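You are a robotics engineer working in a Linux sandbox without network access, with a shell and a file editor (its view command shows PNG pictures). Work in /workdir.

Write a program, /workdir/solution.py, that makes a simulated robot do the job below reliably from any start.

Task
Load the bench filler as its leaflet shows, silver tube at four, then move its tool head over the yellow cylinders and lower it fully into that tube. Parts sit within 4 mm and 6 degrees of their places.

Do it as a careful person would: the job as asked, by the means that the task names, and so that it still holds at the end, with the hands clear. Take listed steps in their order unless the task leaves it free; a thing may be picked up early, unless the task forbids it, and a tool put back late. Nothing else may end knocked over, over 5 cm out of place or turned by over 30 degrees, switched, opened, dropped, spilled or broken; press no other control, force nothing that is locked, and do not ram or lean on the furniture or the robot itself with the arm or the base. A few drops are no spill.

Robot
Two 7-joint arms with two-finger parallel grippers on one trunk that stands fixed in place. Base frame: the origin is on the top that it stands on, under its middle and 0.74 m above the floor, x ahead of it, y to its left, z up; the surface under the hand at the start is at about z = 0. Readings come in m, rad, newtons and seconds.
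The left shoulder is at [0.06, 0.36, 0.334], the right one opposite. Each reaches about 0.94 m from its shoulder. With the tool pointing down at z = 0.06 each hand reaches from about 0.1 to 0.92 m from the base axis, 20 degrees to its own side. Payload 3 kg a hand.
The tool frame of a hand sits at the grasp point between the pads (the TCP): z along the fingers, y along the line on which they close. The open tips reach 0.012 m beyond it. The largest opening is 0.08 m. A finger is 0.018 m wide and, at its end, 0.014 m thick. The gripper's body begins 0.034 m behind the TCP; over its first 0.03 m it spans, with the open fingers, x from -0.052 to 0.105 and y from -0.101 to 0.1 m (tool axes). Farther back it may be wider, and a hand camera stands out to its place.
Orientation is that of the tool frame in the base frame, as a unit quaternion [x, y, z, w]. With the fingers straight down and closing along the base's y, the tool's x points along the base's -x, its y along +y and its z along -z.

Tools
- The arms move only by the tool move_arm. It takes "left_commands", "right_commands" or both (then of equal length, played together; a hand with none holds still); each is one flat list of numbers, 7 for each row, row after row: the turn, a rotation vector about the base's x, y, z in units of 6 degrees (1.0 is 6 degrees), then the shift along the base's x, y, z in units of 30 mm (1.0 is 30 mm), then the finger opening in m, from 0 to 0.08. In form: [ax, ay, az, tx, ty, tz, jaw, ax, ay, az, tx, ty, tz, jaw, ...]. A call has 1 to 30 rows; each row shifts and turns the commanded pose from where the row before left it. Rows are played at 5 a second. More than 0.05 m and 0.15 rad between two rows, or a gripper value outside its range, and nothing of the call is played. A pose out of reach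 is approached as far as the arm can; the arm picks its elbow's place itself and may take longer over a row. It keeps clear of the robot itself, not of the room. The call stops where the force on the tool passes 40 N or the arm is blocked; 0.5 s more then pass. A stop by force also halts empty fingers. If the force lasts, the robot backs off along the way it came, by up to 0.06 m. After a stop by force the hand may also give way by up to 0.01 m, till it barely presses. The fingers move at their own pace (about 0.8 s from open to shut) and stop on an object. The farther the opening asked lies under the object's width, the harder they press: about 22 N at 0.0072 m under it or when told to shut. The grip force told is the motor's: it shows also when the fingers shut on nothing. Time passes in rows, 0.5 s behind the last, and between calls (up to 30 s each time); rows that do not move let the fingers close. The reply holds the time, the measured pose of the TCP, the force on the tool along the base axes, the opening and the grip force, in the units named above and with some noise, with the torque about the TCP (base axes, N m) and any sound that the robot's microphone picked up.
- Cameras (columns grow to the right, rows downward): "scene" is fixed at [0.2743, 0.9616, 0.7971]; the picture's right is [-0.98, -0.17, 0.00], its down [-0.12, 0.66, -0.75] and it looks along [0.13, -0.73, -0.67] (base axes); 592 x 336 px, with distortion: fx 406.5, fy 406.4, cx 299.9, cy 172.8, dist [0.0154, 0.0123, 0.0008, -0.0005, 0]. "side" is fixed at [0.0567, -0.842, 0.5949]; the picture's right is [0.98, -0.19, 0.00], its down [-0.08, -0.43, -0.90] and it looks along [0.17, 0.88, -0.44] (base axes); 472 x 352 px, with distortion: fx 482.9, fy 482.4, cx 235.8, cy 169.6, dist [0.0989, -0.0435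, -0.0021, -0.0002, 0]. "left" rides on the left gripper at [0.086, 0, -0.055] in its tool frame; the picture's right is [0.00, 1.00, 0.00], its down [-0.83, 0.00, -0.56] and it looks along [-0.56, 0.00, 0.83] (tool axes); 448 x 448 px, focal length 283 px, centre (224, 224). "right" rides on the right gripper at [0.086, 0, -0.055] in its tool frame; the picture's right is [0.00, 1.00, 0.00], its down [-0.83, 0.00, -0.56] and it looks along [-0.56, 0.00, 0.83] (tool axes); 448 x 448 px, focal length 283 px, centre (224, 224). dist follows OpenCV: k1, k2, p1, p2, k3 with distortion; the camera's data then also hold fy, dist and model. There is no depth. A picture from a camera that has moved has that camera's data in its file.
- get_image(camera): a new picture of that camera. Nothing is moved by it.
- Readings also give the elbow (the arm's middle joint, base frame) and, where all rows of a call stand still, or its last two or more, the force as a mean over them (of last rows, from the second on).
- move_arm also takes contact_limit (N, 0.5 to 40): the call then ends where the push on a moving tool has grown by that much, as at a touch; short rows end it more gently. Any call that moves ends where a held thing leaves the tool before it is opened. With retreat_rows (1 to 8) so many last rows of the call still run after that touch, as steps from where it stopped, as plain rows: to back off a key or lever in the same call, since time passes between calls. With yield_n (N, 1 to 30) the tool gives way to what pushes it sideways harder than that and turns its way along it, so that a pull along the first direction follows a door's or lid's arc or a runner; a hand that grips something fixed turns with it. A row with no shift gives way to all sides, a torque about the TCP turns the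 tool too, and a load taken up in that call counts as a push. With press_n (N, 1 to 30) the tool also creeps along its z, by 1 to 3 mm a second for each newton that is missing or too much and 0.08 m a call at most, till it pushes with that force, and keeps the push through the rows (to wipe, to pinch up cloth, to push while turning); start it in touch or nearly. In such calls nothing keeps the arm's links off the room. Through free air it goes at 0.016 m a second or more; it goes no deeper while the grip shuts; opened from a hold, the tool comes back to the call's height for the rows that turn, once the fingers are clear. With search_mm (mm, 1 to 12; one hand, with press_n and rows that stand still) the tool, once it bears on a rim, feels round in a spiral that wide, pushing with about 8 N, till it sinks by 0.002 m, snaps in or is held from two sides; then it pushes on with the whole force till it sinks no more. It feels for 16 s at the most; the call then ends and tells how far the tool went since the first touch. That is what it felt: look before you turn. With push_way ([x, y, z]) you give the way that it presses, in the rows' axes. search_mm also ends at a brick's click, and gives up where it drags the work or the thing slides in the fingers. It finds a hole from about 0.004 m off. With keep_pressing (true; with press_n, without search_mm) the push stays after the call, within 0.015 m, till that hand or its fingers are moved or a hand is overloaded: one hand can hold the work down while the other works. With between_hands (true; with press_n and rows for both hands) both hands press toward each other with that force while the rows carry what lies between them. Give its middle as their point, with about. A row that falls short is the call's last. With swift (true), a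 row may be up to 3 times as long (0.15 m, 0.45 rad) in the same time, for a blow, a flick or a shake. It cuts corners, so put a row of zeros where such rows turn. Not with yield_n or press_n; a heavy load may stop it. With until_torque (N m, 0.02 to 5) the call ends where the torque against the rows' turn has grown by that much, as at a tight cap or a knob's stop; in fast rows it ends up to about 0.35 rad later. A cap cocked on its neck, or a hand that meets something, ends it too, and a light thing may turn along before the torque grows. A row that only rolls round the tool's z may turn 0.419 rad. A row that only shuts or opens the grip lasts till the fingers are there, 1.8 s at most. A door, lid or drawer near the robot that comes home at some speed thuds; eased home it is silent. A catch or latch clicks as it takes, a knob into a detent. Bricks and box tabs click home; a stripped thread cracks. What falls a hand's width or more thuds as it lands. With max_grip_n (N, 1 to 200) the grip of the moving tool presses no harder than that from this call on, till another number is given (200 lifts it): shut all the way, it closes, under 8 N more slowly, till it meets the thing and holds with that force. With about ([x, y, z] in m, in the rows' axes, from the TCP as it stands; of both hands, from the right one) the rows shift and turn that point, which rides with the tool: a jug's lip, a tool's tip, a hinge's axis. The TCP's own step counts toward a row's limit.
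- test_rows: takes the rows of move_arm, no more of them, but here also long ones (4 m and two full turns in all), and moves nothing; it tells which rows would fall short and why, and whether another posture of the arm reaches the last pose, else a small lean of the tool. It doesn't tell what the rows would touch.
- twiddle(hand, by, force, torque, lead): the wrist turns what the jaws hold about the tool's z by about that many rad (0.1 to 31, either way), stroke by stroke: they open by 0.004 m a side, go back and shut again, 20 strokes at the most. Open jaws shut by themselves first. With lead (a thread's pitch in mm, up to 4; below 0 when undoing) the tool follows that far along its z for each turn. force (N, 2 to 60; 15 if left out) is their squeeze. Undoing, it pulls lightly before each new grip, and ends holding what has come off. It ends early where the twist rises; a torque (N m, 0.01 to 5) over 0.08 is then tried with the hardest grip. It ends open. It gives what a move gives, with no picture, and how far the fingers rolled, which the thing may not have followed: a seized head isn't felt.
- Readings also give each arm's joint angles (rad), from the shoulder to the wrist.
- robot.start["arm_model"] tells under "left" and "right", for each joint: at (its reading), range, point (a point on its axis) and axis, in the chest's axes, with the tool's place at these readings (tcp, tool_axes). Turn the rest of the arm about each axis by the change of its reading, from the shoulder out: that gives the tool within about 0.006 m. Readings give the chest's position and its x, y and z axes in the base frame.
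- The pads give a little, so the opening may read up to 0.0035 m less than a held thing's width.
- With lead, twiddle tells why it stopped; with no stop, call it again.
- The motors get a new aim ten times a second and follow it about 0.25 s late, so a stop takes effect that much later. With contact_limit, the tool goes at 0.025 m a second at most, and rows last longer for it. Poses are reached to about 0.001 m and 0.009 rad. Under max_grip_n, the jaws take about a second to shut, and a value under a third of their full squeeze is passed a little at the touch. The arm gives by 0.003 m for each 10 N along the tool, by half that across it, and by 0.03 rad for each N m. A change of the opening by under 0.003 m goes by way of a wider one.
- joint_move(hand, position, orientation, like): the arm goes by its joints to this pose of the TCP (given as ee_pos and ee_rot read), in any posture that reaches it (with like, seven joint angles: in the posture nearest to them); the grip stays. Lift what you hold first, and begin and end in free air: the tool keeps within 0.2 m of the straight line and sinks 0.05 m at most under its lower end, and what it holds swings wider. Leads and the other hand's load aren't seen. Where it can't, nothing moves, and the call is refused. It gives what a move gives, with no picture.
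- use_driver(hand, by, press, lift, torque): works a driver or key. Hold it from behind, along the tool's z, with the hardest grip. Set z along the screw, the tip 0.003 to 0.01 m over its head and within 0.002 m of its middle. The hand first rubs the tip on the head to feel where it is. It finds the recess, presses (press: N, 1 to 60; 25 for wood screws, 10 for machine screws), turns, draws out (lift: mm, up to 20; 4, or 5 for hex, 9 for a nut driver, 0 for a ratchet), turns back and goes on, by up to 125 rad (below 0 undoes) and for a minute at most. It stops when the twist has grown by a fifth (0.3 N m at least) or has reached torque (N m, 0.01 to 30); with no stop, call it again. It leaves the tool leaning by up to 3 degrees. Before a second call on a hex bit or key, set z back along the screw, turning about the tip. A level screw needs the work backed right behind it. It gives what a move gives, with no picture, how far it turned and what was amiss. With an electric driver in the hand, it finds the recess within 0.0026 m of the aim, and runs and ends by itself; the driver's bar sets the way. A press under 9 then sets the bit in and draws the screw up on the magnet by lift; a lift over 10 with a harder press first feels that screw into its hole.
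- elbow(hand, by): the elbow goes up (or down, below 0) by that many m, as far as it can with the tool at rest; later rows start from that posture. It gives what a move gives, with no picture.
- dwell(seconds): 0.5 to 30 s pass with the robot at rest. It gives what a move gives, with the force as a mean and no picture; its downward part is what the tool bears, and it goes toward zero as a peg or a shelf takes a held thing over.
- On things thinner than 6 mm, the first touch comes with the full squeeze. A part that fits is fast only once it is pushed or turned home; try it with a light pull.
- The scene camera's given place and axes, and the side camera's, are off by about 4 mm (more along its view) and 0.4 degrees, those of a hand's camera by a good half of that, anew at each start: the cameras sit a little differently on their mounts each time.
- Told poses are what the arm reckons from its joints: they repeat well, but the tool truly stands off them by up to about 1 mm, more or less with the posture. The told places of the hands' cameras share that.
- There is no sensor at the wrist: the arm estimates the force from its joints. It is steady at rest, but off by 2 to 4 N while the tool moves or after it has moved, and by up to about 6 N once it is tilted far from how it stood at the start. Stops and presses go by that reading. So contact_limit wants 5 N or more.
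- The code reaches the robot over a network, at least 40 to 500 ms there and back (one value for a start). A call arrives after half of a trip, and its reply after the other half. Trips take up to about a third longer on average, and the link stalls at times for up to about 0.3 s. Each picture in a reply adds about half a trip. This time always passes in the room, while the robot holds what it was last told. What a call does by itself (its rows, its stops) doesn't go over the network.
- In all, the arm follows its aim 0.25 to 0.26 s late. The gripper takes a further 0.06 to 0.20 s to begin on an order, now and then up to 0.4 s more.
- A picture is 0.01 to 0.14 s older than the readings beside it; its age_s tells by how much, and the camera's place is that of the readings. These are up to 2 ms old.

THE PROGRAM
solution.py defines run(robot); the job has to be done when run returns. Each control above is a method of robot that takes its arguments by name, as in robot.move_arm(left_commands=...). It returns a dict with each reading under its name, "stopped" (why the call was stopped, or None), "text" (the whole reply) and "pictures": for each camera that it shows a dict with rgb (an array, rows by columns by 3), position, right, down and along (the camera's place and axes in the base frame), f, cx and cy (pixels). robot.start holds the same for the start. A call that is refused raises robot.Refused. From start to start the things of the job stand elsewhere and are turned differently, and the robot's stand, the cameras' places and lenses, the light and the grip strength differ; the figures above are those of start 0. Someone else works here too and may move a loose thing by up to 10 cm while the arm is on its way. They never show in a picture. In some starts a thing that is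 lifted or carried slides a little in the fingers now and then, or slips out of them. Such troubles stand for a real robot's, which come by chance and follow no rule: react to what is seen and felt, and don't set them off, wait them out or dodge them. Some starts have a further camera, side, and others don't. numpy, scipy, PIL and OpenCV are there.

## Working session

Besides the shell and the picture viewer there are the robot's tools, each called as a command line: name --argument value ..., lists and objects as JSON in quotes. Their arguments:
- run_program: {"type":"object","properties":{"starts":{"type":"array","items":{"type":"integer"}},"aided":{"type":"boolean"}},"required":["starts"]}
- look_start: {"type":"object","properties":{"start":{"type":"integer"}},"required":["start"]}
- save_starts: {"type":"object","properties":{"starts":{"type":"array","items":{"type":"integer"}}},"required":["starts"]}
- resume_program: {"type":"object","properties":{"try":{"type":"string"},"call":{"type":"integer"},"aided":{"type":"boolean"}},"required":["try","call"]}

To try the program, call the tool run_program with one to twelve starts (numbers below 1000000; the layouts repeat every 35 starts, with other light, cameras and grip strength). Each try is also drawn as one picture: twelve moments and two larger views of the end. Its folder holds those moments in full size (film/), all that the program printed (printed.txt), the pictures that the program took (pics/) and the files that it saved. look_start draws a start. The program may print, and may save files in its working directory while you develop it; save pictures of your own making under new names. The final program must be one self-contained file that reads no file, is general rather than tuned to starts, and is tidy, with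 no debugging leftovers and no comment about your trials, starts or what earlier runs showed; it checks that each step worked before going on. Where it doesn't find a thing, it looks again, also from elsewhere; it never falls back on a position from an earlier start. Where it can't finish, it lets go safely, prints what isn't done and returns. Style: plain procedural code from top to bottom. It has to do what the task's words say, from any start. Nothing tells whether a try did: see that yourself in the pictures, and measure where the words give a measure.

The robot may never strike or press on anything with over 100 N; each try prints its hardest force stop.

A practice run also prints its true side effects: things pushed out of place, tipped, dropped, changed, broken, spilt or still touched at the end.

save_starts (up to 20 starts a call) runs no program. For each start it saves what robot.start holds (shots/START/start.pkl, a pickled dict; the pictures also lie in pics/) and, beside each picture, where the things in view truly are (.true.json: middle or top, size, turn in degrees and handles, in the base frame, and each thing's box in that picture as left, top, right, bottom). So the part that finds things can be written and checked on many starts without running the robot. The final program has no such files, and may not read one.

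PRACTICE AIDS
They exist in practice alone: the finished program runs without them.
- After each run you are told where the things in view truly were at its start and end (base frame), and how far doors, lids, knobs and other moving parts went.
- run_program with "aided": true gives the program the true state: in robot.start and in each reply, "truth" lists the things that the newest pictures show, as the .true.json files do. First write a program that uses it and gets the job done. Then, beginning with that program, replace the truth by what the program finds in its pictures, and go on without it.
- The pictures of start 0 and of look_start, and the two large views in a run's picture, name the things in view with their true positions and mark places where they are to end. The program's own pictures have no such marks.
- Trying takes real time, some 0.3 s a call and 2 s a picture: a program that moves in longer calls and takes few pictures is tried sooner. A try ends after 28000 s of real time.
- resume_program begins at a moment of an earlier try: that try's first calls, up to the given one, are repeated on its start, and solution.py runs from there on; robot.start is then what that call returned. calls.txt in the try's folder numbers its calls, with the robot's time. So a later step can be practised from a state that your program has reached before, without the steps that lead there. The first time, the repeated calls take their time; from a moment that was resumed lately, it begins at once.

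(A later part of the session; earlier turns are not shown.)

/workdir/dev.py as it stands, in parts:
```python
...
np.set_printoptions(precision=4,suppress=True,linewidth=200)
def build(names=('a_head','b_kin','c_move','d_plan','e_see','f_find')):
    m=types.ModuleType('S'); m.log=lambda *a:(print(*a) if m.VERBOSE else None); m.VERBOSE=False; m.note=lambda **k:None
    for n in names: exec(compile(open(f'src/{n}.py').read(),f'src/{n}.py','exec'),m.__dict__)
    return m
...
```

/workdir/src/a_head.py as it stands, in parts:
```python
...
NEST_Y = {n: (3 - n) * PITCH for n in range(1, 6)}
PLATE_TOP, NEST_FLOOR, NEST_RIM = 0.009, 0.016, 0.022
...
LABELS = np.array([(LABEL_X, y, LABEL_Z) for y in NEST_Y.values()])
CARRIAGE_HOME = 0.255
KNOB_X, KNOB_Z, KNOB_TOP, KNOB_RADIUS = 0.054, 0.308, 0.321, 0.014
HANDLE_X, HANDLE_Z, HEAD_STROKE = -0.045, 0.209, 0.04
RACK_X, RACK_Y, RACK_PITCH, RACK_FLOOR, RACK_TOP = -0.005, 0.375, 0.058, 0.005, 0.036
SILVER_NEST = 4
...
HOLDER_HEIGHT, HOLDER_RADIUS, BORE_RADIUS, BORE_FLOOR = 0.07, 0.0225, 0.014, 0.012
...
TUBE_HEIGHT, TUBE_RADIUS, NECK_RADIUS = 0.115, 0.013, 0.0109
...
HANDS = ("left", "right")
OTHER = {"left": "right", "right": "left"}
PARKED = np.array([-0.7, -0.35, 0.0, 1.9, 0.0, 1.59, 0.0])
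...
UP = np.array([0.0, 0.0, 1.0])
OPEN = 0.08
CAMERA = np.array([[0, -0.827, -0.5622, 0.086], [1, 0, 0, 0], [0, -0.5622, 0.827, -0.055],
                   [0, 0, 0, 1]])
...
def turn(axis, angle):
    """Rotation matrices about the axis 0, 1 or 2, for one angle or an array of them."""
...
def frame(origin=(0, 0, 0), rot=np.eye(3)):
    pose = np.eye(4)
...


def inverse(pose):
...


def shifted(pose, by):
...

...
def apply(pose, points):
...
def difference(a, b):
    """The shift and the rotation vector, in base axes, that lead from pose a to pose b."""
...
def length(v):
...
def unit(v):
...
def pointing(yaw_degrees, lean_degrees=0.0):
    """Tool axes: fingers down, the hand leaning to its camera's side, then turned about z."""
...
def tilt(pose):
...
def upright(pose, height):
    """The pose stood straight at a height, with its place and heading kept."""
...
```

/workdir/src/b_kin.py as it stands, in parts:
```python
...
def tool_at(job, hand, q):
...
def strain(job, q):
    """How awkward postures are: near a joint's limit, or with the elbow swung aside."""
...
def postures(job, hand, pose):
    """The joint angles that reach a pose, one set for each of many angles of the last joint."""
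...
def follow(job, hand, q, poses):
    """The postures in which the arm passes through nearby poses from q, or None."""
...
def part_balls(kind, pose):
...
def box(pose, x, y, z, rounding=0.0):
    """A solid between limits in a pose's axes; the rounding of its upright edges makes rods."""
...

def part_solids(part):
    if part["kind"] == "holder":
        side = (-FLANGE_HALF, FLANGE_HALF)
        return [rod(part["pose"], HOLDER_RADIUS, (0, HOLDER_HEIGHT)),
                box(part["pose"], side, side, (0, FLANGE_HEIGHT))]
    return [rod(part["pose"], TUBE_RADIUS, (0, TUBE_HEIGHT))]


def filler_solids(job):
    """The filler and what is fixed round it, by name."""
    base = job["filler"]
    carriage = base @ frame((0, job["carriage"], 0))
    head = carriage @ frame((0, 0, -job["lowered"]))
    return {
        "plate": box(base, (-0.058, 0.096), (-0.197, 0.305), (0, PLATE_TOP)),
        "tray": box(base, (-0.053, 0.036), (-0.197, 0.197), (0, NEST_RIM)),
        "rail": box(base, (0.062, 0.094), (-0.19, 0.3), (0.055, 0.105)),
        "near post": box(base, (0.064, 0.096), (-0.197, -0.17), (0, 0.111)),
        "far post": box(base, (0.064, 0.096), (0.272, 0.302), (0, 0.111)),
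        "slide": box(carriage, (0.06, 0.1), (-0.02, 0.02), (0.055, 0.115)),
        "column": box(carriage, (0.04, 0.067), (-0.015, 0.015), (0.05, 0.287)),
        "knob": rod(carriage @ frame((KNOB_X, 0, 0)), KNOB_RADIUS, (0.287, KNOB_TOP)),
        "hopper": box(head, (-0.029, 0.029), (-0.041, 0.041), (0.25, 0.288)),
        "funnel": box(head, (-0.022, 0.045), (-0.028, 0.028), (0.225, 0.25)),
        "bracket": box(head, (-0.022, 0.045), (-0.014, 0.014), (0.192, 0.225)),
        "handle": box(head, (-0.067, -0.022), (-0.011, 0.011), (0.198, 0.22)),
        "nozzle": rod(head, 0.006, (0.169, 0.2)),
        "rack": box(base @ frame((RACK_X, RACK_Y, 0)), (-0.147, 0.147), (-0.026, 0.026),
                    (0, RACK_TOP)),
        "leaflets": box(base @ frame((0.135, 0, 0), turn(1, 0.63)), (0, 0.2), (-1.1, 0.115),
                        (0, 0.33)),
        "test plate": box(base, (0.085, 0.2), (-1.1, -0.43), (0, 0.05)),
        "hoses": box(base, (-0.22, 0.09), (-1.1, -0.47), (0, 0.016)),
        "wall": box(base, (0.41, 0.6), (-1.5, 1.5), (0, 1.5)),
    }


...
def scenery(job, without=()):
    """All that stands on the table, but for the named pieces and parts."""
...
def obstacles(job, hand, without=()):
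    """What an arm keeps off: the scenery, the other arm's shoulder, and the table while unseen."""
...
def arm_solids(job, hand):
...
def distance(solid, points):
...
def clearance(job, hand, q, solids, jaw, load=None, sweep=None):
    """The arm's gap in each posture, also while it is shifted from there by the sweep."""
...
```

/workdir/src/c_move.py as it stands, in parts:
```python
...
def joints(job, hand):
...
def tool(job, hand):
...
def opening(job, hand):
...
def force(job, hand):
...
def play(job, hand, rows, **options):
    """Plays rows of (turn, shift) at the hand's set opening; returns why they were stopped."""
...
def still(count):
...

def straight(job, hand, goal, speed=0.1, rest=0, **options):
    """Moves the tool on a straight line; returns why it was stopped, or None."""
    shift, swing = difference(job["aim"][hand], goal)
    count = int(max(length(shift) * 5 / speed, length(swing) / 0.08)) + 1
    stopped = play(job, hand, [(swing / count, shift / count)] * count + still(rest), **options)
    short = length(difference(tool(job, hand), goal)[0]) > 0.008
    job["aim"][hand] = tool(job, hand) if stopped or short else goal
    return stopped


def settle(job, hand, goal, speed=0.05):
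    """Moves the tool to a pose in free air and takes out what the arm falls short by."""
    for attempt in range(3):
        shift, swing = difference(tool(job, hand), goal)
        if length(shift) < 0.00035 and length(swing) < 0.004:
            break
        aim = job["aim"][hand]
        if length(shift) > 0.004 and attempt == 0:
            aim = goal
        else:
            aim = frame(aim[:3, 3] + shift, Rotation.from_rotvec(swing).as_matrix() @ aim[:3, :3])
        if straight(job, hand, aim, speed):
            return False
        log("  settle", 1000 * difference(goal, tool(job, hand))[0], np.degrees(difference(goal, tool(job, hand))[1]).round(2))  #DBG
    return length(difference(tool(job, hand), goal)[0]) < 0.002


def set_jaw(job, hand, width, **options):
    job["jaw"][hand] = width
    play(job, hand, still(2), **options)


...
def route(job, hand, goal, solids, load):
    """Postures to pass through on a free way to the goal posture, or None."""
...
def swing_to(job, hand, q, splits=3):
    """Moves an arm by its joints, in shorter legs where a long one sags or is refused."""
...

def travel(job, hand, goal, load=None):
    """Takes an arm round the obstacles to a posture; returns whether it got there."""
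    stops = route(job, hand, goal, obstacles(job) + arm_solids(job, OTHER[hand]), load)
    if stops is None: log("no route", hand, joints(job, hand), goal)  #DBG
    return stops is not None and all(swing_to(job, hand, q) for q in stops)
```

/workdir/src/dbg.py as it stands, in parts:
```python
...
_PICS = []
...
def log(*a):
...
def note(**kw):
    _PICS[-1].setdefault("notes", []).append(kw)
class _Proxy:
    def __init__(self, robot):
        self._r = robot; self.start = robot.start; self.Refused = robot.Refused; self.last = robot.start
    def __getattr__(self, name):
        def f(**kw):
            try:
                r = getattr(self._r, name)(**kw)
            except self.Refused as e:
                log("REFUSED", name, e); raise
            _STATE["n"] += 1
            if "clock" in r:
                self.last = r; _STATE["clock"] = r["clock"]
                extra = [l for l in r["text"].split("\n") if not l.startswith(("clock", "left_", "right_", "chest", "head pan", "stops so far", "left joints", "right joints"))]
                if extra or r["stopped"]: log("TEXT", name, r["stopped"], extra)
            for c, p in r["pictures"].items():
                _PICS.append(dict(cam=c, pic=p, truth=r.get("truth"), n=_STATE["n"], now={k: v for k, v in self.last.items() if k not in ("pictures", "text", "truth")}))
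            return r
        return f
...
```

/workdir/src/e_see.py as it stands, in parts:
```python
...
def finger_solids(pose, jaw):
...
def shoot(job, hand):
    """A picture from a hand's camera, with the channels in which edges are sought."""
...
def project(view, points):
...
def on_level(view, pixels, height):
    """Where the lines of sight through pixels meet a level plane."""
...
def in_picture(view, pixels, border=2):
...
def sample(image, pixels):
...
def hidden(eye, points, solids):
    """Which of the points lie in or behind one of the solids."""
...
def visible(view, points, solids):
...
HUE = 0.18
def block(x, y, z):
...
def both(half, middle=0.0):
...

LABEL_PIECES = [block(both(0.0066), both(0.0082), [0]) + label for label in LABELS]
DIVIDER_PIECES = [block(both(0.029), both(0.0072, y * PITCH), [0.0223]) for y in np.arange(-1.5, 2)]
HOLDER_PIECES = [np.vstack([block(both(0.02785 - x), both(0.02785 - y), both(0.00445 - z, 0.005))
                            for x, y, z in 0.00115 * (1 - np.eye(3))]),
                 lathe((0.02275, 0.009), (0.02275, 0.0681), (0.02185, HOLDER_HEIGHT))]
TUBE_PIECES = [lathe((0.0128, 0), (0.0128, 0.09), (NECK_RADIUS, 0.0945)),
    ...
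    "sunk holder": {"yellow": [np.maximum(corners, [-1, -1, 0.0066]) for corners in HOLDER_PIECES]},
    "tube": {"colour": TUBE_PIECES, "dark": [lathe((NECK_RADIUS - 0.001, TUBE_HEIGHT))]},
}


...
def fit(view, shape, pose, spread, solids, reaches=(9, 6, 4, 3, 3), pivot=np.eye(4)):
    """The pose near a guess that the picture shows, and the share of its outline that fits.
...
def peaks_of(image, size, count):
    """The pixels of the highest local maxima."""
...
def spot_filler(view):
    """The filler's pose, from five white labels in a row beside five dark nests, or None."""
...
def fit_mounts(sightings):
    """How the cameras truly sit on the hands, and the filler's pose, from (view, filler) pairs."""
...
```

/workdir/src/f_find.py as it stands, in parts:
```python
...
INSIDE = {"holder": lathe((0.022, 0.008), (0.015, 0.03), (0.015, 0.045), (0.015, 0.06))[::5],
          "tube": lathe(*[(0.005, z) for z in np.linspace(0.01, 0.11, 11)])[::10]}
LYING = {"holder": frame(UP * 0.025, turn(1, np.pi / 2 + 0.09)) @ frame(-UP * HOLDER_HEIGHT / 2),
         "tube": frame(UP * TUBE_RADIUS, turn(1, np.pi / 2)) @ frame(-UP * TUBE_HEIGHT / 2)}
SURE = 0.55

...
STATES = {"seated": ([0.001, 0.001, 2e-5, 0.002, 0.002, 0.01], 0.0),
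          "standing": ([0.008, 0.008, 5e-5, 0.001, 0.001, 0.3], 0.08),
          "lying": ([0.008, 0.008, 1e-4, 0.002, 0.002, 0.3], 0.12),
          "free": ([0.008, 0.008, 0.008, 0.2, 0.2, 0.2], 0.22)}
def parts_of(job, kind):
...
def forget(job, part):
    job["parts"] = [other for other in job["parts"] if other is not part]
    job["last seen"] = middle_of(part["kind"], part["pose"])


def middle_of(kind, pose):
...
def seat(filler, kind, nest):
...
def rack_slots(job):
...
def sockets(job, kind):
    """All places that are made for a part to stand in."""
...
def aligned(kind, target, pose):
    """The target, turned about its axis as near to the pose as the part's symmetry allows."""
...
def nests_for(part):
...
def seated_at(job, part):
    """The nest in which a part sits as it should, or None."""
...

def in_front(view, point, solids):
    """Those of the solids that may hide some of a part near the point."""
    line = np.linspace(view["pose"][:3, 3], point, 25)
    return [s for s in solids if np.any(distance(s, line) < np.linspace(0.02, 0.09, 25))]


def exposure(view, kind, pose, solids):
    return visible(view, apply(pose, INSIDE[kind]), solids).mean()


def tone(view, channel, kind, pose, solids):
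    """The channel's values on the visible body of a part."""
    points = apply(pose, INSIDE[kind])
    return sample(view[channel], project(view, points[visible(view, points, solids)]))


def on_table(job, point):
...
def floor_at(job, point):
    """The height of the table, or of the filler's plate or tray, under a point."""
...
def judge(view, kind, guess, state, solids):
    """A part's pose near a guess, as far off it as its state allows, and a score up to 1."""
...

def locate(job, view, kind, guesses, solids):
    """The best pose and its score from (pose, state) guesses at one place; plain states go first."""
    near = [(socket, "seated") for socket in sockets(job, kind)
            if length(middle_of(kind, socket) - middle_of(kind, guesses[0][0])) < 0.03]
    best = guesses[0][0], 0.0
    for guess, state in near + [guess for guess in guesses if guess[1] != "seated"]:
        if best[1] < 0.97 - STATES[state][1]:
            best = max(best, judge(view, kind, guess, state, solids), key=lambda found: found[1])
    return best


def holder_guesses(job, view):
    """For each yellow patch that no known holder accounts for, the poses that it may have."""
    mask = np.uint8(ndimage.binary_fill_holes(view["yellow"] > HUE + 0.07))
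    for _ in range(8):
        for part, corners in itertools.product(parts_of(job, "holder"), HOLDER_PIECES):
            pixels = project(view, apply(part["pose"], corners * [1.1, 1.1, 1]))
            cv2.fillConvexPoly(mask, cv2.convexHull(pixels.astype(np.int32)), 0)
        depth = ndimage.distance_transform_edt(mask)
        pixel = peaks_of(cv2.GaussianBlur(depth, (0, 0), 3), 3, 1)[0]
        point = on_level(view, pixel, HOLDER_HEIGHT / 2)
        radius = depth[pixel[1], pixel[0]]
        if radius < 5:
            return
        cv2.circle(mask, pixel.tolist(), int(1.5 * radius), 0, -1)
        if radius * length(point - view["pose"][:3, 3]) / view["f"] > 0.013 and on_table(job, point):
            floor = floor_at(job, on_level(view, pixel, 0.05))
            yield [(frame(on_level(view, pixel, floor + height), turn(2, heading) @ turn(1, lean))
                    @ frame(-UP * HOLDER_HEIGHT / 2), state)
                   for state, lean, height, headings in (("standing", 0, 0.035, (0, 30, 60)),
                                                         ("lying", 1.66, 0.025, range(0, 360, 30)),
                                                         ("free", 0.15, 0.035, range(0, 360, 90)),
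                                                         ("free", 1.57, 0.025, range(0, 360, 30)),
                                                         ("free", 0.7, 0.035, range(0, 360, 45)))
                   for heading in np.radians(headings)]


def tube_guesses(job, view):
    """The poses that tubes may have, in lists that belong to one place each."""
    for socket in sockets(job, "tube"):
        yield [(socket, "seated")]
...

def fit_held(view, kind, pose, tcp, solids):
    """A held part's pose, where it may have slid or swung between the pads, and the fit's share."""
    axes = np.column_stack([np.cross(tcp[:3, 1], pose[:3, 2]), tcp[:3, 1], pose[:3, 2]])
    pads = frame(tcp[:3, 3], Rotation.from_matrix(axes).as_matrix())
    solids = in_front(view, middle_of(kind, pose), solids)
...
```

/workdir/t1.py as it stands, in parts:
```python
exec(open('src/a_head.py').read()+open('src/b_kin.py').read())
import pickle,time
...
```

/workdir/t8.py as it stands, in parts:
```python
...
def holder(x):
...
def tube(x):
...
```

```bash
cd /workdir && python - <<'E'
s=open('src/c_move.py').read()
a=s.index('def settle('); b=s.index('def set_jaw(')
s=s[:a]+'''def rise(job, hand, height):
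    """Lifts the tool straight up to a height, if it is lower."""
    if job["aim"][hand][2, 3] < height - 0.002:
        straight(job, hand, shifted(job["aim"][hand], UP * (height - job["aim"][hand][2, 3])))


'''+s[b:]
s=s.replace('''def set_jaw(job, hand, width, **options):
    job["jaw"][hand] = width
    play(job, hand, still(2), **options)
''','''def set_jaw(job, hand, width):
    if job["jaw"][hand] != width:
        job["jaw"][hand] = width
        play(job, hand, still(2))
''')
s=s.replace('speed=0.1, rest=0, **options','speed=0.1, **options').replace(' * count + still(rest), **options',' * count, **options')
a=s.index('def travel(')
s=s[:a]+'''def travel(job, hand, goal, load=None):
    """Takes an arm to a posture, above all loose holders; returns whether it got there."""
    solids = obstacles(job, hand) + arm_solids(job, OTHER[hand]) + [layer(HOLDER_HEIGHT)]
    stops = route(job, hand, goal, solids, load)
    if stops is None: log("no route", hand, joints(job, hand), goal)  #DBG
    there = stops is not None and all(swing_to(job, hand, q) for q in stops)
    if not there:
        job["trouble"][hand].append(goal)
    return there


def park(job, hand):
    return np.abs(joints(job, hand) - PARKED).max() < 0.3 or travel(job, hand, PARKED)


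def bring(job, hand, goal, jaw):
    """Parks the other arm and takes an empty hand to a posture; returns whether it got there."""
    park(job, OTHER[hand])
    job["busy"] = hand
    set_jaw(job, hand, jaw)
    return travel(job, hand, goal)


'''
open('src/c_move.py','w').write(s)

s=open('src/b_kin.py').read()
s=s.replace('''def part_solids(part):''','''def layer(height):
    return box(frame(), (-2, 2), (-2, 2), (-1, height))


def part_solids(part):''')
s=s.replace('''box(head, (-0.067, -0.022), (-0.011, 0.011), (0.198, 0.22))''','''box(head, (-0.063, -0.022), (-0.011, 0.011), (0.2, HANDLE_TOP))''')
open('src/b_kin.py','w').write(s)
s=open('src/a_head.py').read()
s=s.replace('HANDLE_X, HANDLE_Z, HEAD_STROKE = -0.045, 0.209, 0.04','HANDLE_X, HANDLE_Z, HANDLE_TOP, HEAD_STROKE = -0.039, 0.21, 0.2195, 0.04')
open('src/a_head.py','w').write(s)

s=open('src/e_see.py').read()
s=s.replace('''HOLDER_PIECES = [np.vstack([block(both(0.02785 - x), both(0.02785 - y), both(0.00445 - z, 0.005))
                            for x, y, z in 0.00115 * (1 - np.eye(3))]),
''','''HOLDER_PIECES = [bevelled((0, 0, 0.005), (0.02785, 0.02785, 0.00445), 0.00115),
''')
s=s.replace('''LABEL_PIECES =''','''def bevelled(middle, half, bevel):
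    return np.vstack([block(*map(both, half - less, middle)) for less in bevel * (1 - np.eye(3))])


LABEL_PIECES =''',1)
s=s.replace('''TUBE_HEIGHT))]},
}''','''TUBE_HEIGHT))]},
    "handle": {"red": [bevelled((HANDLE_X, 0, HANDLE_Z), (0.0225, 0.0105, 0.0095), 0.0025)]},
}''')
s+='''def spot_head(job, view):
    """Reads the carriage's place and the head's depth from the red handle; returns success."""
    red = cv2.GaussianBlur(np.float32(view["red"] > HUE + 0.07), (0, 0), 12)
    to_filler = inverse(job["filler"])
    eye = apply(to_filler, view["pose"][:3, 3])
    for point in apply(to_filler, on_level(view, peaks_of(red, 25, 3), HANDLE_Z)):
        _, y, z = eye + (point - eye) * (HANDLE_X - eye[0]) / (point[0] - eye[0])
        if abs(z - HANDLE_Z + HEAD_STROKE / 2) < HEAD_STROKE:
            pose, share = fit(view, "handle", job["filler"] @ frame((0, y, z - HANDLE_Z)),
                              [1e-5, 0.01, 0.01, 1e-5, 1e-5, 1e-5], [])
            log("head", (to_filler @ pose)[1:3, 3], "share %.2f" % share)  #DBG
            if share > 0.6:
                job["carriage"], job["lowered"] = (to_filler @ pose)[1:3, 3] * [1, -1]
                return True
    return False


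'''
open('src/e_see.py','w').write(s)
E
cat > src/d_plan.py <<'E'
# ---------------------------------------------------------------- choosing grips

GRIP_HEIGHT = {"holder": 0.058, "tube": 0.102}
WIDTH = {"holder": 2 * HOLDER_RADIUS, "tube": 0.025}
PICK_JAW = {"holder": 0.068, "tube": 0.042}
PUT_JAW = {"holder": 0.06, "tube": 0.04}
RISE = {"holder": 0.095, "tube": 0.13}
ENTRY = {"holder": 0.014, "tube": 0.068}
SPINS = np.arange(0, 360, 15)
SYMMETRY = {"holder": 90, "tube": 15}


def stances(job, hand, poses, solids, jaw, sweep=None):
    """Free postures for any of the tool poses: for each, the pose's index, its angles, its cost."""
    index, found = [], [np.zeros((0, 7))]
    for k, pose in enumerate(poses):
        if abs(pose[2, 1]) > 0.2:
            continue
        q = postures(job, hand, pose)
        q = q[strain(job, q) < strain(job, q[:1]) + 1.5]
        q = q[np.sort(np.unique(np.round(q[:, [2, 4]] / 0.45), axis=0, return_index=True)[1])][:12]
        index += [k] * len(q)
        found.append(q)
    index, q = np.array(index, int), np.vstack(found)
    if not len(q):
        return index, q, np.zeros(0)
    gap = clearance(job, hand, q, solids, jaw, sweep=sweep)
    cost = strain(job, q) + 4 * np.maximum(0, 1 - gap / 0.014) ** 2 + 0.5 * (1 - gap / 0.03) ** 2
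    for failed in job["trouble"][hand]:
        cost += 1.5 * np.exp(-(length(q - failed) / 0.7) ** 2)
    free = gap > 0.002
    return index[free], q[free], cost[free]


def above(job, hand, q, height):
    """The posture that the arm comes to when it lifts the tool straight up from q, or None."""
    pose = tool_at(job, hand, q)
    track = follow(job, hand, q, [shifted(pose, UP * height * s / 3) for s in (1, 2, 3)])
    return None if track is None else track[-1]


def is_free(job, hand, pose, jaw, without=()):
    """Whether the arm can take the tool from where it is to a pose nearby and has room there."""
    track = follow(job, hand, joints(job, hand), [pose])
    return (track is not None and clearance(job, hand, track, obstacles(job, hand, without), jaw,
                                            sweep=UP * 0.03)[0] > 0)


def plan_pick(job, part, target):
    """The easiest way to take a part so that it can go to the target, or None."""
    kind, options = part["kind"], []
    standing = tilt(part["pose"]) < 0.3
    leans = (-20, -10, 0, 10, 20) if standing else (-90, -75, -60, -30, 0, 20, 35, 45, 55, 90)
    source = shifted(part["pose"], UP * 0.004 * (not standing))
    for hand, lean in itertools.product(HANDS, leans):
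        solids = obstacles(job, hand, [part["name"]])
        grips = [frame(UP * GRIP_HEIGHT[kind], pointing(spin, lean)) for spin in SPINS]
        i, from_q, from_cost = stances(job, hand, source @ grips, solids, PICK_JAW[kind],
                                       UP * RISE[kind])
        if not len(i):
            continue
        j, to_q, to_cost = stances(job, hand, target @ grips, solids, PUT_JAW[kind], UP * RISE[kind])
        if not len(j):
            continue
        onward = to_cost + 0.3 * length(from_q[:, None] - to_q)
        onward[(SPINS[i, None] - SPINS[j]) % SYMMETRY[kind] != 0] = np.inf
        cost = (from_cost + onward.min(axis=1) + standing * max(-lean / 60, lean / 25)
                + 0.6 * (hand != job["busy"]))
        options += [(cost[k], hand, source @ grips[i[k]], from_q[k])
                    for k in np.argsort(cost)[:5] if np.isfinite(cost[k])]
    for cost, hand, pose, q in sorted(options, key=lambda option: option[0]):
        hover = above(job, hand, q, RISE[kind])
        if hover is not None:
            return {"part": part, "target": target, "hand": hand, "pose": pose, "hover": hover,
                    "cost": cost}
    return None


def plan_hovers(job, hand, poses, jaw, height, without=()):
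    """(cost, hand, tool pose, posture that high above it) for the easiest of the tool poses."""
    index, q, cost = stances(job, hand, poses, obstacles(job, hand, without), jaw, UP * height)
    cost = cost + 0.3 * length(q - joints(job, hand)) + 0.6 * (hand != job["busy"])
    options = [(cost[k], hand, poses[index[k]], above(job, hand, q[k], height))
               for k in np.argsort(cost)[:8]]
    return [option for option in options if option[3] is not None]


E
python - <<'E'
s=open('/workdir/src/f_find.py').read()
a=s.index('def locate('); b=s.index('def fit_held(')
new='''def locate(job, view, kind, guesses, solids):
    """What fits best of (pose, state) guesses at one place, as such a pair, or None."""
    near = [(socket, "seated") for socket in sockets(job, kind)
            if length(middle_of(kind, socket) - middle_of(kind, guesses[0][0])) < 0.03]
    others = [guess for guess in guesses if guess[1] != "seated"]
    found, best = None, SURE
    scores = {}  #DBG
    for guess, state in near + sorted(others, key=lambda guess: STATES[guess[1]][1]):
        if best < 0.92 - 1.5 * STATES[state][1]:
            pose, score = judge(view, kind, guess, state, solids)
            scores[state] = max(scores.get(state, 0), round(float(score), 2))  #DBG
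            if score > best:
                found, best = (pose, state), score
    log("  locate", kind, middle_of(kind, guesses[0][0]), scores, *((found[1], against(kind, found[0])) if found else ()))  #DBG
    return found


def holder_poses(job, view, pixel):
    """The (pose, state) guesses for a holder whose middle is seen at a pixel."""
    floor = floor_at(job, on_level(view, pixel, 0.05))
    return [(frame(on_level(view, pixel, floor + height), turn(2, heading) @ turn(1, lean))
             @ frame(-UP * HOLDER_HEIGHT / 2), state)
            for state, lean, height, headings in (("standing", 0, 0.035, (0, 30, 60)),
                                                  ("lying", 1.66, 0.025, range(0, 360, 30)),
                                                  ("free", 0.15, 0.035, range(0, 360, 90)),
                                                  ("free", 1.57, 0.025, range(0, 360, 30)),
                                                  ("free", 0.7, 0.035, range(0, 360, 45)))
            for heading in np.radians(headings)]


def holder_guesses(job, view):
    """The guesses for each yellow patch that no known holder accounts for."""
    mask = np.uint8(ndimage.binary_fill_holes(view["yellow"] > HUE + 0.07))
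    for _ in range(8):
        for part, corners in itertools.product(parts_of(job, "holder"), HOLDER_PIECES):
            pixels = project(view, apply(part["pose"], corners * [1.1, 1.1, 1]))
            cv2.fillConvexPoly(mask, cv2.convexHull(pixels.astype(np.int32)), 0)
        depth = cv2.distanceTransform(np.pad(mask, 1), cv2.DIST_L2, 5)[1:-1, 1:-1]
        pixel = peaks_of(cv2.GaussianBlur(depth, (0, 0), 3), 3, 1)[0]
        point = on_level(view, pixel, HOLDER_HEIGHT / 2)
        radius = depth[pixel[1], pixel[0]]
        if radius < 5:
            return
        cv2.circle(mask, pixel.tolist(), int(1.5 * radius), 0, -1)
        if radius * length(point - view["pose"][:3, 3]) / view["f"] > 0.015 and on_table(job, point):
            yield holder_poses(job, view, pixel)


def tube_guesses(job, view):
    """The guesses for each place where a tube may be."""
    for socket in sockets(job, "tube"):
        yield [(socket, "seated")]


def shine(view, pose, solids):
    """How bright a tube's side is against its surroundings, or None if too little of it shows."""
    eye = apply(inverse(pose), view["pose"][:3, 3])
    side = unit(eye * [1, 1, 0]) * TUBE_RADIUS
    points = apply(pose, [turn(2, angle) @ side + UP * z
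                          for angle in (-0.6, 0, 0.6) for z in np.linspace(0.01, 0.085, 10)])
    points = points[visible(view, points, solids)]
    if len(points) < 6 or abs(unit(eye - UP * 0.08)[2]) > 0.95:
        return None
    return np.median(sample(view["light"], project(view, points))) / np.percentile(view["light"], 70)


def tell_silver(job, new):
    """Marks the brightest of newly found tubes as the silver one, if that one is still missing."""
    tubes = parts_of(job, "tube")
    if new and not any(tube["silver"] for tube in tubes):
        brightest = max(new, key=lambda tube: tube["shine"])
        brightest["silver"] = bool(brightest["shine"] > (0.6 if len(tubes) >= len(NEST_Y) else 0.76))
    log("  shine", [(round(float(t["shine"]), 2), t["silver"]) for t in new]) if new else None  #DBG


def part_at(job, kind, pose):
    """The known part that takes up a place, or None."""
    for part in parts_of(job, kind):
        if length(middle_of(kind, pose) - middle_of(kind, part["pose"])) < 0.85 * WIDTH[kind]:
            return part
    return None


def discover(job, view, kind):
    """Adds the parts of a kind that the picture shows and that are not known yet."""
    new = []
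    for guesses in (holder_guesses if kind == "holder" else tube_guesses)(job, view):
        solids = in_front(view, middle_of(kind, guesses[0][0]), scenery(job))
        if part_at(job, kind, guesses[0][0]) or not shows(view, kind, guesses[0][0], solids, 0.3):
            continue
        pose, state = locate(job, view, kind, guesses, solids) or (None, None)
        if state and not part_at(job, kind, pose) and shows(view, kind, pose, solids, 0.3):
            part = {"name": next(job["names"]), "kind": kind, "pose": pose, "state": state,
                    "silver": False, "shine": shine(view, pose, solids)}
            if kind == "holder" or part["shine"] is not None:
                job["parts"].append(part)
                new.append(part)
    if kind == "tube":
        tell_silver(job, new)


def review(job, view, parts):
    """Measures anew those of the parts that should be in plain view, or forgets them."""
    for part in parts:
        kind, middle = part["kind"], middle_of(part["kind"], part["pose"])
        solids = in_front(view, middle, scenery(job, [part["name"]]))
        if shows(view, kind, part["pose"], solids, 0.45):
            guesses = [(part["pose"], part["state"])]
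            if kind == "holder":
                guesses += holder_poses(job, view, project(view, middle))
            found = locate(job, view, kind, guesses, solids)
            if found:
                part["pose"], part["state"] = found
            else:
                forget(job, part)


'''
s=s[:a]+new+s[b:]
a=s.index('def exposure('); b=s.index('def tone(')
s=s[:a]+'''def shows(view, kind, pose, solids, share):
    """Whether a part would lie within the picture, with that share of it unhidden."""
    points = apply(pose, INSIDE[kind])
    return (in_picture(view, project(view, points)).all()
            and visible(view, points, solids).mean() > share)


'''+s[b:]
s=s.replace('SURE = 0.55','SURE = 0.48')
s=s.replace('''def in_front(view''','''def loose(job, kind):
    return [part for part in parts_of(job, kind) if seated_at(job, part) is None]


def unfilled(job, kind):
    return sorted(set(NEST_Y) - {seated_at(job, part) for part in parts_of(job, kind)})


def in_front(view''')
s=s.replace('''    job["last seen"] = middle_of(part["kind"], part["pose"])
''','''    job["last seen"] = middle_of(part["kind"], part["pose"])
    log("  forget", part["kind"], part["name"], job["last seen"])  #DBG
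''')
open('/workdir/src/f_find.py','w').write(s.rstrip()+'\n\n\n')
E
cat > src/g_main.py <<'E'
# ---------------------------------------------------------------- looking round

ALL_ROUND = range(-180, 180, 30)


def look(job, points, reach, yaws, leans, hands=HANDS):
    """A picture of points from the easiest of the given sides that shows them, or None."""
    points = np.atleast_2d(points)
    sight = apply(CAMERA, reach * unit(np.array([0, -0.1, 1])))
    poses = [frame(points.mean(axis=0), pointing(yaw, lean)) @ frame(-sight)
             for yaw in yaws for lean in leans]
    unseen = np.array([hidden((pose @ CAMERA)[:3, 3], points, finger_solids(pose, OPEN)
                              + scenery({**job, "parts": []}, ["tray"])).mean() for pose in poses])
    for _ in range(3):
        options = []
        for hand in hands:
            index, q, cost = stances(job, hand, poses, obstacles(job, hand) + [layer(0.125)], OPEN)
            cost += 6 * unseen[index] + 0.3 * length(q - joints(job, hand)) + (hand != job["busy"])
            options += [(price, hand, posture) for price, posture in zip(cost, q)]
        if not options:
            break
        _, hand, q = min(options, key=lambda option: option[0])
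        if bring(job, hand, q, job["jaw"][hand]):
            set_jaw(job, hand, OPEN)
            log("look", hand, points.mean(axis=0), reach)  #DBG
            return shoot(job, hand)
    log("NO VIEW", points.mean(axis=0), reach, yaws, leans)  #DBG
    return None


def facing(job, yaws):
    """Yaws that are given from the filler's front, as yaws in the base frame."""
    return np.degrees(np.arctan2(job["filler"][1, 0], job["filler"][0, 0])) + np.array(yaws)


def find_filler(job):
    """Finds the filler, then fixes its pose and the cameras' mounts from views all round it."""
    for x, y in itertools.product((0.33, 0.45), (0.25, 0.1, 0.4, -0.05, -0.25)):
        view = look(job, (x, y, 0), 0.55, (0, -20, 20), [-25])
        job["filler"] = view and spot_filler(view)
        if job["filler"] is not None:
            break
    else:
        return False
    job["filler"] = upright(job["filler"], 0.0)
    sightings = []
    for hand, side in (("left", -1), ("right", 1)):
        for reach, yaws, leans in ((0.25, [0], (-10, -20)), (0.42, (60, 45), [-25]),
                                   (0.26, (90, 80), (-25, -20)), (0.27, (180, 165, 150), (-30, -25))):
            view = look(job, apply(job["filler"], LABELS), reach, facing(job, side * np.array(yaws)),
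                        leans, [hand])
            note(tag="cal")  #DBG
            seen = view and spot_filler(view)
            if seen is not None and length(np.concatenate(difference(seen, job["filler"]))) < 0.05:
                sightings.append((view, seen))
    if len(sightings) >= 3:
        job["mount"], job["filler"] = fit_mounts(sightings)
    return len(sightings) >= 3


def look_at_nests(job, kind):
    row = [middle_of(kind, seat(job["filler"], kind, nest)) for nest in NEST_Y]
    return look(job, row, 0.32, facing(job, (0, -10, 10)), (0, -10))


def search_views(job, kind):
    """Pictures of the places where missing parts may be, the likeliest first."""
    patch = block(both(0.06), both(0.06), [0.03])
    if job["last seen"] is not None:
        spot = job["last seen"] * [1, 1, 0]
        yield look(job, spot + patch, 0.33, facing(job, (0, -30, 30, -60, 60)), (0, -10))
        yield look_at_nests(job, kind)
    if kind == "tube":
        slots = [middle_of(kind, slot) for slot in rack_slots(job)]
        yield look(job, slots, 0.28, facing(job, (-90, -75, -60)), (0, 10))
    for yaws, leans in (((0, -30, 30, -60, 60), [-25]), ((-90, 90, -120, 120, 180), (-25, -10))):
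        for x, y in ((-0.08, -0.25), (-0.12, -0.02), (0, -0.45), (-0.05, 0.25), (0.15, 0.25),
                     (0.08, 0), (-0.25, -0.3), (-0.3, -0.05), (-0.15, 0.4)):
            yield look(job, apply(job["filler"], patch + (x, y, 0)), 0.42, facing(job, yaws), leans)


def seek(job, kind):
    """Looks round until all parts of a kind are known or no view is left."""
    for view in search_views(job, kind):
        if view:
            note(tag="seek " + kind)  #DBG
            review(job, view, loose(job, kind))
            discover(job, view, kind)
        if len(parts_of(job, kind)) >= len(NEST_Y):
            break
    job["last seen"] = None


# ---------------------------------------------------------------- loading

def is_holding(job, hand, kind):
    return job["jaw"][hand] == 0 and abs(opening(job, hand) - WIDTH[kind]) < 0.0035


def take(job, plan):
    """Looks at a part from close by and grips it; returns whether it is in the hand."""
    hand, part = plan["hand"], plan["part"]
    kind, expected = part["kind"], part["pose"]
    if (not bring(job, hand, plan["hover"], PICK_JAW[kind])
            or straight(job, hand, shifted(plan["pose"], UP * (0.045 + 0.03 * tilt(expected))))):
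        return False
    view = shoot(job, hand)
    note(tag="hover " + kind)  #DBG
    review(job, view, loose(job, kind) if kind == "holder" else [part])
    if kind == "holder":
        discover(job, view, kind)
    if part_at(job, kind, expected) is not part or seated_at(job, part):
        return False
    found = aligned(kind, part["pose"], expected)
    pose = found @ inverse(expected) @ plan["pose"]
    shift, swing = difference(plan["pose"], pose)
    log("  adjust", (1000 * shift).round(1), np.degrees(swing).round(1))  #DBG
    if (length(shift) > 0.012 or length(swing) > 0.15
            or not is_free(job, hand, pose, PICK_JAW[kind], [part["name"]])):
        return False
    straight(job, hand, shifted(pose, UP * 0.036))
    straight(job, hand, pose, 0.025, contact_limit=8)
    if length(difference(tool(job, hand), pose)[0]) < 0.004:
        set_jaw(job, hand, 0)
    if not is_holding(job, hand, kind):
        log("NOT GRIPPED", opening(job, hand), difference(tool(job, hand), pose)[0])  #DBG
        job["trouble"][hand].append(joints(job, hand))
        forget(job, part)
        return False
    part["grip"] = inverse(tool(job, hand)) @ found
    return True


def measure(job, hand, part, target):
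    """Sees how the held part sits in the hand; returns the target as the same picture shows it."""
    kind, view = part["kind"], shoot(job, hand)
    note(tag="held " + kind)  #DBG
    if not is_holding(job, hand, kind):
        return target
    tcp = tool(job, hand)
    pose, share = fit_held(view, kind, tcp @ part["grip"], tcp, scenery(job))
    log("  held share %.2f" % share, "change", *[v.round(1) for v in np.array(difference(tcp @ part["grip"], pose)) * [[1000], [57.3]]], against(kind, pose))  #DBG
    if share > 0.4:
        part["grip"] = inverse(tcp) @ pose
    held = part_solids({"kind": kind, "pose": tcp @ part["grip"]})
    shape, pose, without = "tray", job["filler"], ["tray"]
    if kind == "tube":
        shape, pose = "sunk holder", target @ frame(-UP * BORE_FLOOR)
        without = [holder["name"] for holder in parts_of(job, "holder")
                   if holder is part_at(job, "holder", pose)]
    if not without or floor_at(job, target[:3, 3]) < NEST_RIM:
        return target
    seen, share = fit(view, shape, pose, [5e-4, 5e-4, 5e-5, 1e-5, 1e-5, 0.001],
                      scenery(job, without) + held, (5, 3, 3), inverse(pose) @ target)
    log("  target share %.2f" % share, (1000 * (seen @ inverse(pose) @ target - target)[:3, 3]).round(1), (seen @ inverse(pose) @ target)[:3, 3])  #DBG
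    return seen @ inverse(pose) @ target if share > 0.6 else target


def line_up(job, hand, part, target):
    """Brings the held part square over the target; returns the tool pose that seats it, or None."""
    kind, seen = part["kind"], None
    for _ in range(8):
        if not is_holding(job, hand, kind):
            break
        now, to_tool = tool(job, hand), inverse(part["grip"])
        goal = aligned(kind, target if seen is None else seen, now @ part["grip"]) @ to_tool
        entry = shifted(goal, UP * ENTRY[kind])
        shift, swing = difference(now, entry)
        if length(shift[:2]) < 0.04 and length(swing) < 0.4 and is_free(job, hand, goal, PUT_JAW[kind]):
            if seen is not None:
                if shift[2] < -0.01:
                    straight(job, hand, shifted(entry, -UP * shift[2]), 0.05)
                if is_holding(job, hand, kind):
                    straight(job, hand, entry, 0.07)
                if length(shift) < 0.003 and length(swing) < 0.03 and is_holding(job, hand, kind):
                    return goal
        else:
            poses = [target @ frame(rot=turn(2, np.radians(spin))) @ to_tool
                     for spin in range(0, 360, SYMMETRY[kind])]
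            options = plan_hovers(job, hand, poses, PUT_JAW[kind], RISE[kind])
            if not options:
                break
            log("put plan cost %.2f" % options[0][0], options[0][3].round(2))  #DBG
            if seen is not None:
                rise(job, hand, goal[2, 3] + RISE[kind])
            if not travel(job, hand, options[0][3], part_balls(kind, part["grip"])):
                continue
        seen = measure(job, hand, part, target)
    return None


def put(job, hand, part, target):
    """Lowers the held part on to the target; returns whether it went all the way down."""
    for attempt in range(4):
        goal = line_up(job, hand, part, target)
        if goal is None:
            break
        log("  before", (1000 * difference(goal, tool(job, hand))[0]).round(1), np.degrees(difference(goal, tool(job, hand))[1]).round(2))  #DBG
        straight(job, hand, shifted(goal, -UP * 0.0015), 0.02, contact_limit=6)
        if attempt and is_holding(job, hand, part["kind"]) and (tool(job, hand) - goal)[2, 3] > 0.002:
            play(job, hand, still(2), press_n=8, search_mm=4, push_way=[0, 0, -1])
            job["aim"][hand] = tool(job, hand)
        log("  down", (1000 * difference(goal, tool(job, hand))[0]).round(1), force(job, hand))  #DBG
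        if not is_holding(job, hand, part["kind"]):
            break
        if (tool(job, hand) - goal)[2, 3] < 0.002:
            return True
        rise(job, hand, goal[2, 3] + ENTRY[part["kind"]])
    return False


def has_room(job, part, target):
    others = [solid for other in loose(job, part["kind"]) if other is not part
              for solid in part_solids(other)]
    body = part_balls(part["kind"], target)
    return all(np.all(distance(solid, body[:, :3] + UP * up) > body[:, 3])
               for solid in others for up in (0, 0.05))


def spare_places(job, part):
    """Free places where a part can be set down, to be gripped anew."""
    kind = part["kind"]
    spots = [job["filler"] @ frame((x, y, 0)) for x, y in
             ((-0.13, -0.2), (-0.02, -0.3), (-0.13, -0.08), (-0.13, -0.32), (-0.02, -0.4))]
    if kind == "holder":
        places = [spot @ frame(rot=turn(2, heading)) for spot in spots for heading in (0, 0.8)]
    else:
        places = rack_slots(job)
    places += [spot @ frame(rot=turn(2, heading)) @ LYING[kind]
               for spot in spots[:3] for heading in np.radians(range(0, 360, 60))]
    return [place for place in places if has_room(job, part, place)]


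def carry(job, plan):
    """Takes a part to its target, or else to a spare place, and looks at what came of it."""
    hand, part, kind = plan["hand"], plan["part"], plan["part"]["kind"]
    log("CARRY", kind, part["name"], hand, "cost %.2f" % plan["cost"], plan["pose"][:3, 3], plan["pose"][:3, 2].round(2), "to", plan["target"][:3, 3], plan["hover"].round(2))  #DBG
    if not take(job, plan):
        set_jaw(job, hand, PICK_JAW[kind])
        rise(job, hand, plan["pose"][2, 3] + RISE[kind])
        return
    forget(job, part)
    rise(job, hand, plan["pose"][2, 3] + RISE[kind])
    for target in [plan["target"]] + spare_places(job, part):
        if put(job, hand, part, target):
            part["pose"], part["state"] = target, "lying" if tilt(target) > 1 else "standing"
            job["parts"].append(part)
            job["last seen"] = None
            break
        if not is_holding(job, hand, kind):
            log("LOST", kind, tool(job, hand)[:3, 3], opening(job, hand))  #DBG
            job["last seen"] = tool(job, hand)[:3, 3]
            break
    else:
        straight(job, hand, shifted(tool(job, hand), -UP * tool(job, hand)[2, 3]), 0.02, contact_limit=6)
    set_jaw(job, hand, PUT_JAW[kind])
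    rise(job, hand, target[2, 3] + GRIP_HEIGHT[kind] + RISE[kind])
    view = shoot(job, hand)
    note(tag="left " + kind)  #DBG
    review(job, view, [other for other in job["parts"] if other is part])
    if len(parts_of(job, kind)) < len(NEST_Y):
        discover(job, view, kind)


def next_move(job, kind):
    """The plan for the next part: those on the filler first, each to the farthest free nest."""
    def urgency(part):
        middle = middle_of(kind, part["pose"])
        return part["state"] == "seated", -floor_at(job, middle), length(middle - job["filler"][:3, 3])

    moves = [(part, seat(job["filler"], kind, nest))
             for nest in unfilled(job, kind)[::1 if kind == "holder" else -1]
             for part in sorted(loose(job, kind), key=urgency) if nest in nests_for(part)]
    moves = sorted([move for move in moves if has_room(job, *move)], key=lambda m: urgency(m[0])[:2])
    plans = []
    for part, target in moves:
        plans += filter(None, [plan_pick(job, part, target)])
        if plans and min(plan["cost"] for plan in plans) < 2 + len(plans):
            break
    if plans:
        return min(plans, key=lambda plan: plan["cost"])
    for part, target in moves:
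        for place in spare_places(job, part):
            plan = plan_pick(job, part, place)
            if plan and plan_pick(job, {**part, "pose": place}, target):
                return plan
    return None


def load(job, kind):
    """Fills all nests with parts of a kind; returns whether a last look shows them seated."""
    stuck = 0
    for _ in range(30):
        if not unfilled(job, kind):
            view = look_at_nests(job, kind)
            note(tag="row " + kind)  #DBG
            if view:
                review(job, view, parts_of(job, kind))
            if not unfilled(job, kind):
                return True
        if stuck or len(parts_of(job, kind)) < len(NEST_Y):
            seek(job, kind)
        plan = next_move(job, kind)
        if plan:
            carry(job, plan)
        stuck = 0 if plan else stuck + 1
        if stuck > 2:
            break
    return False


def load_holders(job):
    return load(job, "holder")


def load_tubes(job):
    return load(job, "tube")


# ---------------------------------------------------------------- working the head

def look_at_head(job):
    """Updates the carriage's place and the head's depth; returns whether the head was seen."""
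    for y, reach, yaws in ((job["carriage"], 0.24, (0, -10, 10)), (job["carriage"], 0.3, (-25, 25)),
                           (0.15, 0.33, (0, -20, 20)), (-0.05, 0.33, (0, -20, 20))):
        view = look(job, apply(job["filler"], (HANDLE_X, y, HANDLE_TOP + 0.002 - job["lowered"])),
                    reach, facing(job, yaws), (15, 25))
        note(tag="head")  #DBG
        if view and spot_head(job, view):
            return True
    return False


def slide_carriage(job):
    """Slides the carriage by its knob over the silver tube; returns whether it is seen there."""
    for _ in range(4):
        if not look_at_head(job):
            break
        way = job["filler"][:3, 1] * (NEST_Y[SILVER_NEST] - job["carriage"])
        if length(way) < 0.0025:
            return True
        if job["lowered"] > 0.015:
            break
        poses = [job["filler"] @ frame((KNOB_X, job["carriage"], KNOB_Z), pointing(yaw))
                 for yaw in (0, 180)]
        options = [(cost, hand, pose, hover) for arm in HANDS
                   for cost, hand, pose, hover in plan_hovers(job, arm, poses, 0.06, 0.06, ["knob"])
                   if follow(job, hand, hover, [shifted(pose, way * s / 8) for s in range(9)])
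                   is not None]
        if not options:
            break
        _, hand, pose, hover = min(options, key=lambda option: option[0])
        if bring(job, hand, hover, 0.06) and not straight(job, hand, pose, 0.025, contact_limit=10):
            set_jaw(job, hand, 0)
            log("knob", opening(job, hand), force(job, hand))  #DBG
            if abs(opening(job, hand) - 2 * KNOB_RADIUS) < 0.006:
                straight(job, hand, shifted(pose, way), 0.08)
                job["carriage"] += (tool(job, hand) - pose)[:3, 3] @ job["filler"][:3, 1]
                log("slid", job["carriage"], force(job, hand))  #DBG
            set_jaw(job, hand, 0.06)
        rise(job, hand, pose[2, 3] + 0.06)
    return False


def lower_head(job):
    """Presses the head down by its handle; returns whether it is felt and seen at its stop."""
    for _ in range(3):
        top = (HANDLE_X - 0.015, job["carriage"], HANDLE_TOP - job["lowered"])
        poses = [job["filler"] @ frame(top, pointing(yaw, lean)) @ frame((0, 0, -0.014))
                 for yaw in SPINS for lean in (-35, -25, -15, 0, 15, 25, 35)]
        options = [option for hand in HANDS
                   for option in plan_hovers(job, hand, poses, 0, 0.03, ["handle"])]
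        if not options:
            break
        _, hand, pose, hover = min(options, key=lambda option: option[0])
        if not bring(job, hand, hover, 0):
            continue
        bottom = shifted(pose, -UP * (HEAD_STROKE - job["lowered"]))
        felt = (straight(job, hand, shifted(bottom, UP * 0.005), 0.02, contact_limit=15)
                or straight(job, hand, shifted(bottom, -UP * 0.012), 0.003, contact_limit=12))
        log("pressed", (1000 * difference(bottom, tool(job, hand))[0]).round(1), force(job, hand))  #DBG
        job["lowered"] = min(HEAD_STROKE, HEAD_STROKE + (bottom - tool(job, hand))[2, 3])
        rise(job, hand, pose[2, 3] + 0.03)
        if look_at_head(job) and felt and job["lowered"] > HEAD_STROKE - 0.003:
            return True
    return False


# ---------------------------------------------------------------- the job

STEPS = (("finding the filler", find_filler),
         ("setting the yellow holders into the nests", load_holders),
         ("setting the tubes into the holders", load_tubes),
         ("sliding the head to four", slide_carriage),
         ("lowering the head into the silver tube", lower_head))


def run(robot):
    start = robot.start
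    job = {"robot": robot, "now": start, "random": np.random.default_rng(0),
           "shoulder": {hand: np.add(start["arm_model"][hand]["point"][0], start["chest position"])
                        for hand in HANDS},
           "range": np.array(start["arm_model"]["left"]["range"]),
           "jaw": dict.fromkeys(HANDS, OPEN), "mount": dict.fromkeys(HANDS, np.eye(4)),
           "trouble": {hand: [] for hand in HANDS}, "busy": "left",
           "filler": None, "carriage": CARRIAGE_HOME, "lowered": 0.0,
           "parts": [], "names": itertools.count(), "last seen": None}
    job["aim"] = {hand: tool(job, hand) for hand in HANDS}
    for hand in HANDS:
        rise(job, hand, KNOB_TOP + 0.08)
    for done, (_, step) in enumerate(STEPS):
        log("STEP", _)  #DBG
        if not step(job):
            print("Not done:", "; ".join(name for name, _ in STEPS[done:]))
            break
    else:
        print("Done: the filler is loaded and its head is down in the silver tube.")
    for hand in HANDS:
        park(job, hand)
        set_jaw(job, hand, OPEN)
E
python - <<'E'
s=open('/workdir/src/dbg.py').read()
s=s.replace('''class _Proxy:''','''def against(kind, pose):
    T = _PICS[-1].get("truth")
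    if not T: return "at %s tilt %.0f" % (middle_of(kind, pose), np.degrees(tilt(pose)))
    T = [t for t in (T["things"] if isinstance(T, dict) else T) if ("tube" if kind == "tube" else "yellow cyl") in t["name"]]
    if not T: return "NO TRUTH"
    c = middle_of(kind, pose); t = min(T, key=lambda t: length(c - t["centre"]))
    ye = (np.degrees(np.arctan2(pose[1, 0], pose[0, 0])) - t["yaw"] + 45) % 90 - 45 if kind == "holder" and t["tilt"] < 20 else 0
    return "true %s err %s tilt %.1f/%s yaw %.1f" % (t["centre"], (1000 * (c - t["centre"])).round(1), np.degrees(tilt(pose)), t["tilt"], ye)
class _Proxy:''')
open('/workdir/src/dbg.py','w').write(s)
E
cat > mk.sh <<'E'
#!/bin/bash
cd /workdir
if [ "$1" = final ]; then cat src/{a_head,b_kin,c_move,d_plan,e_see,f_find,g_main}.py | grep -v '#DBG' > solution.py
else cat src/{a_head,b_kin,c_move,d_plan,e_see,f_find,g_main}.py ${1:+src/$1.py} src/dbg.py > solution.py; fi
python -c "import solution" && (python -m pyflakes solution.py 2>/dev/null; wc -l solution.py)
E
chmod +x mk.sh; ./mk.sh; sed -i "s/'e_see','f_find')/'e_see','f_find','g_main')/; s/m.note=lambda \*\*k:None/m.note=lambda **k:None; m.against=lambda *a:''/" dev.py
```

```text
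1640 solution.py
```

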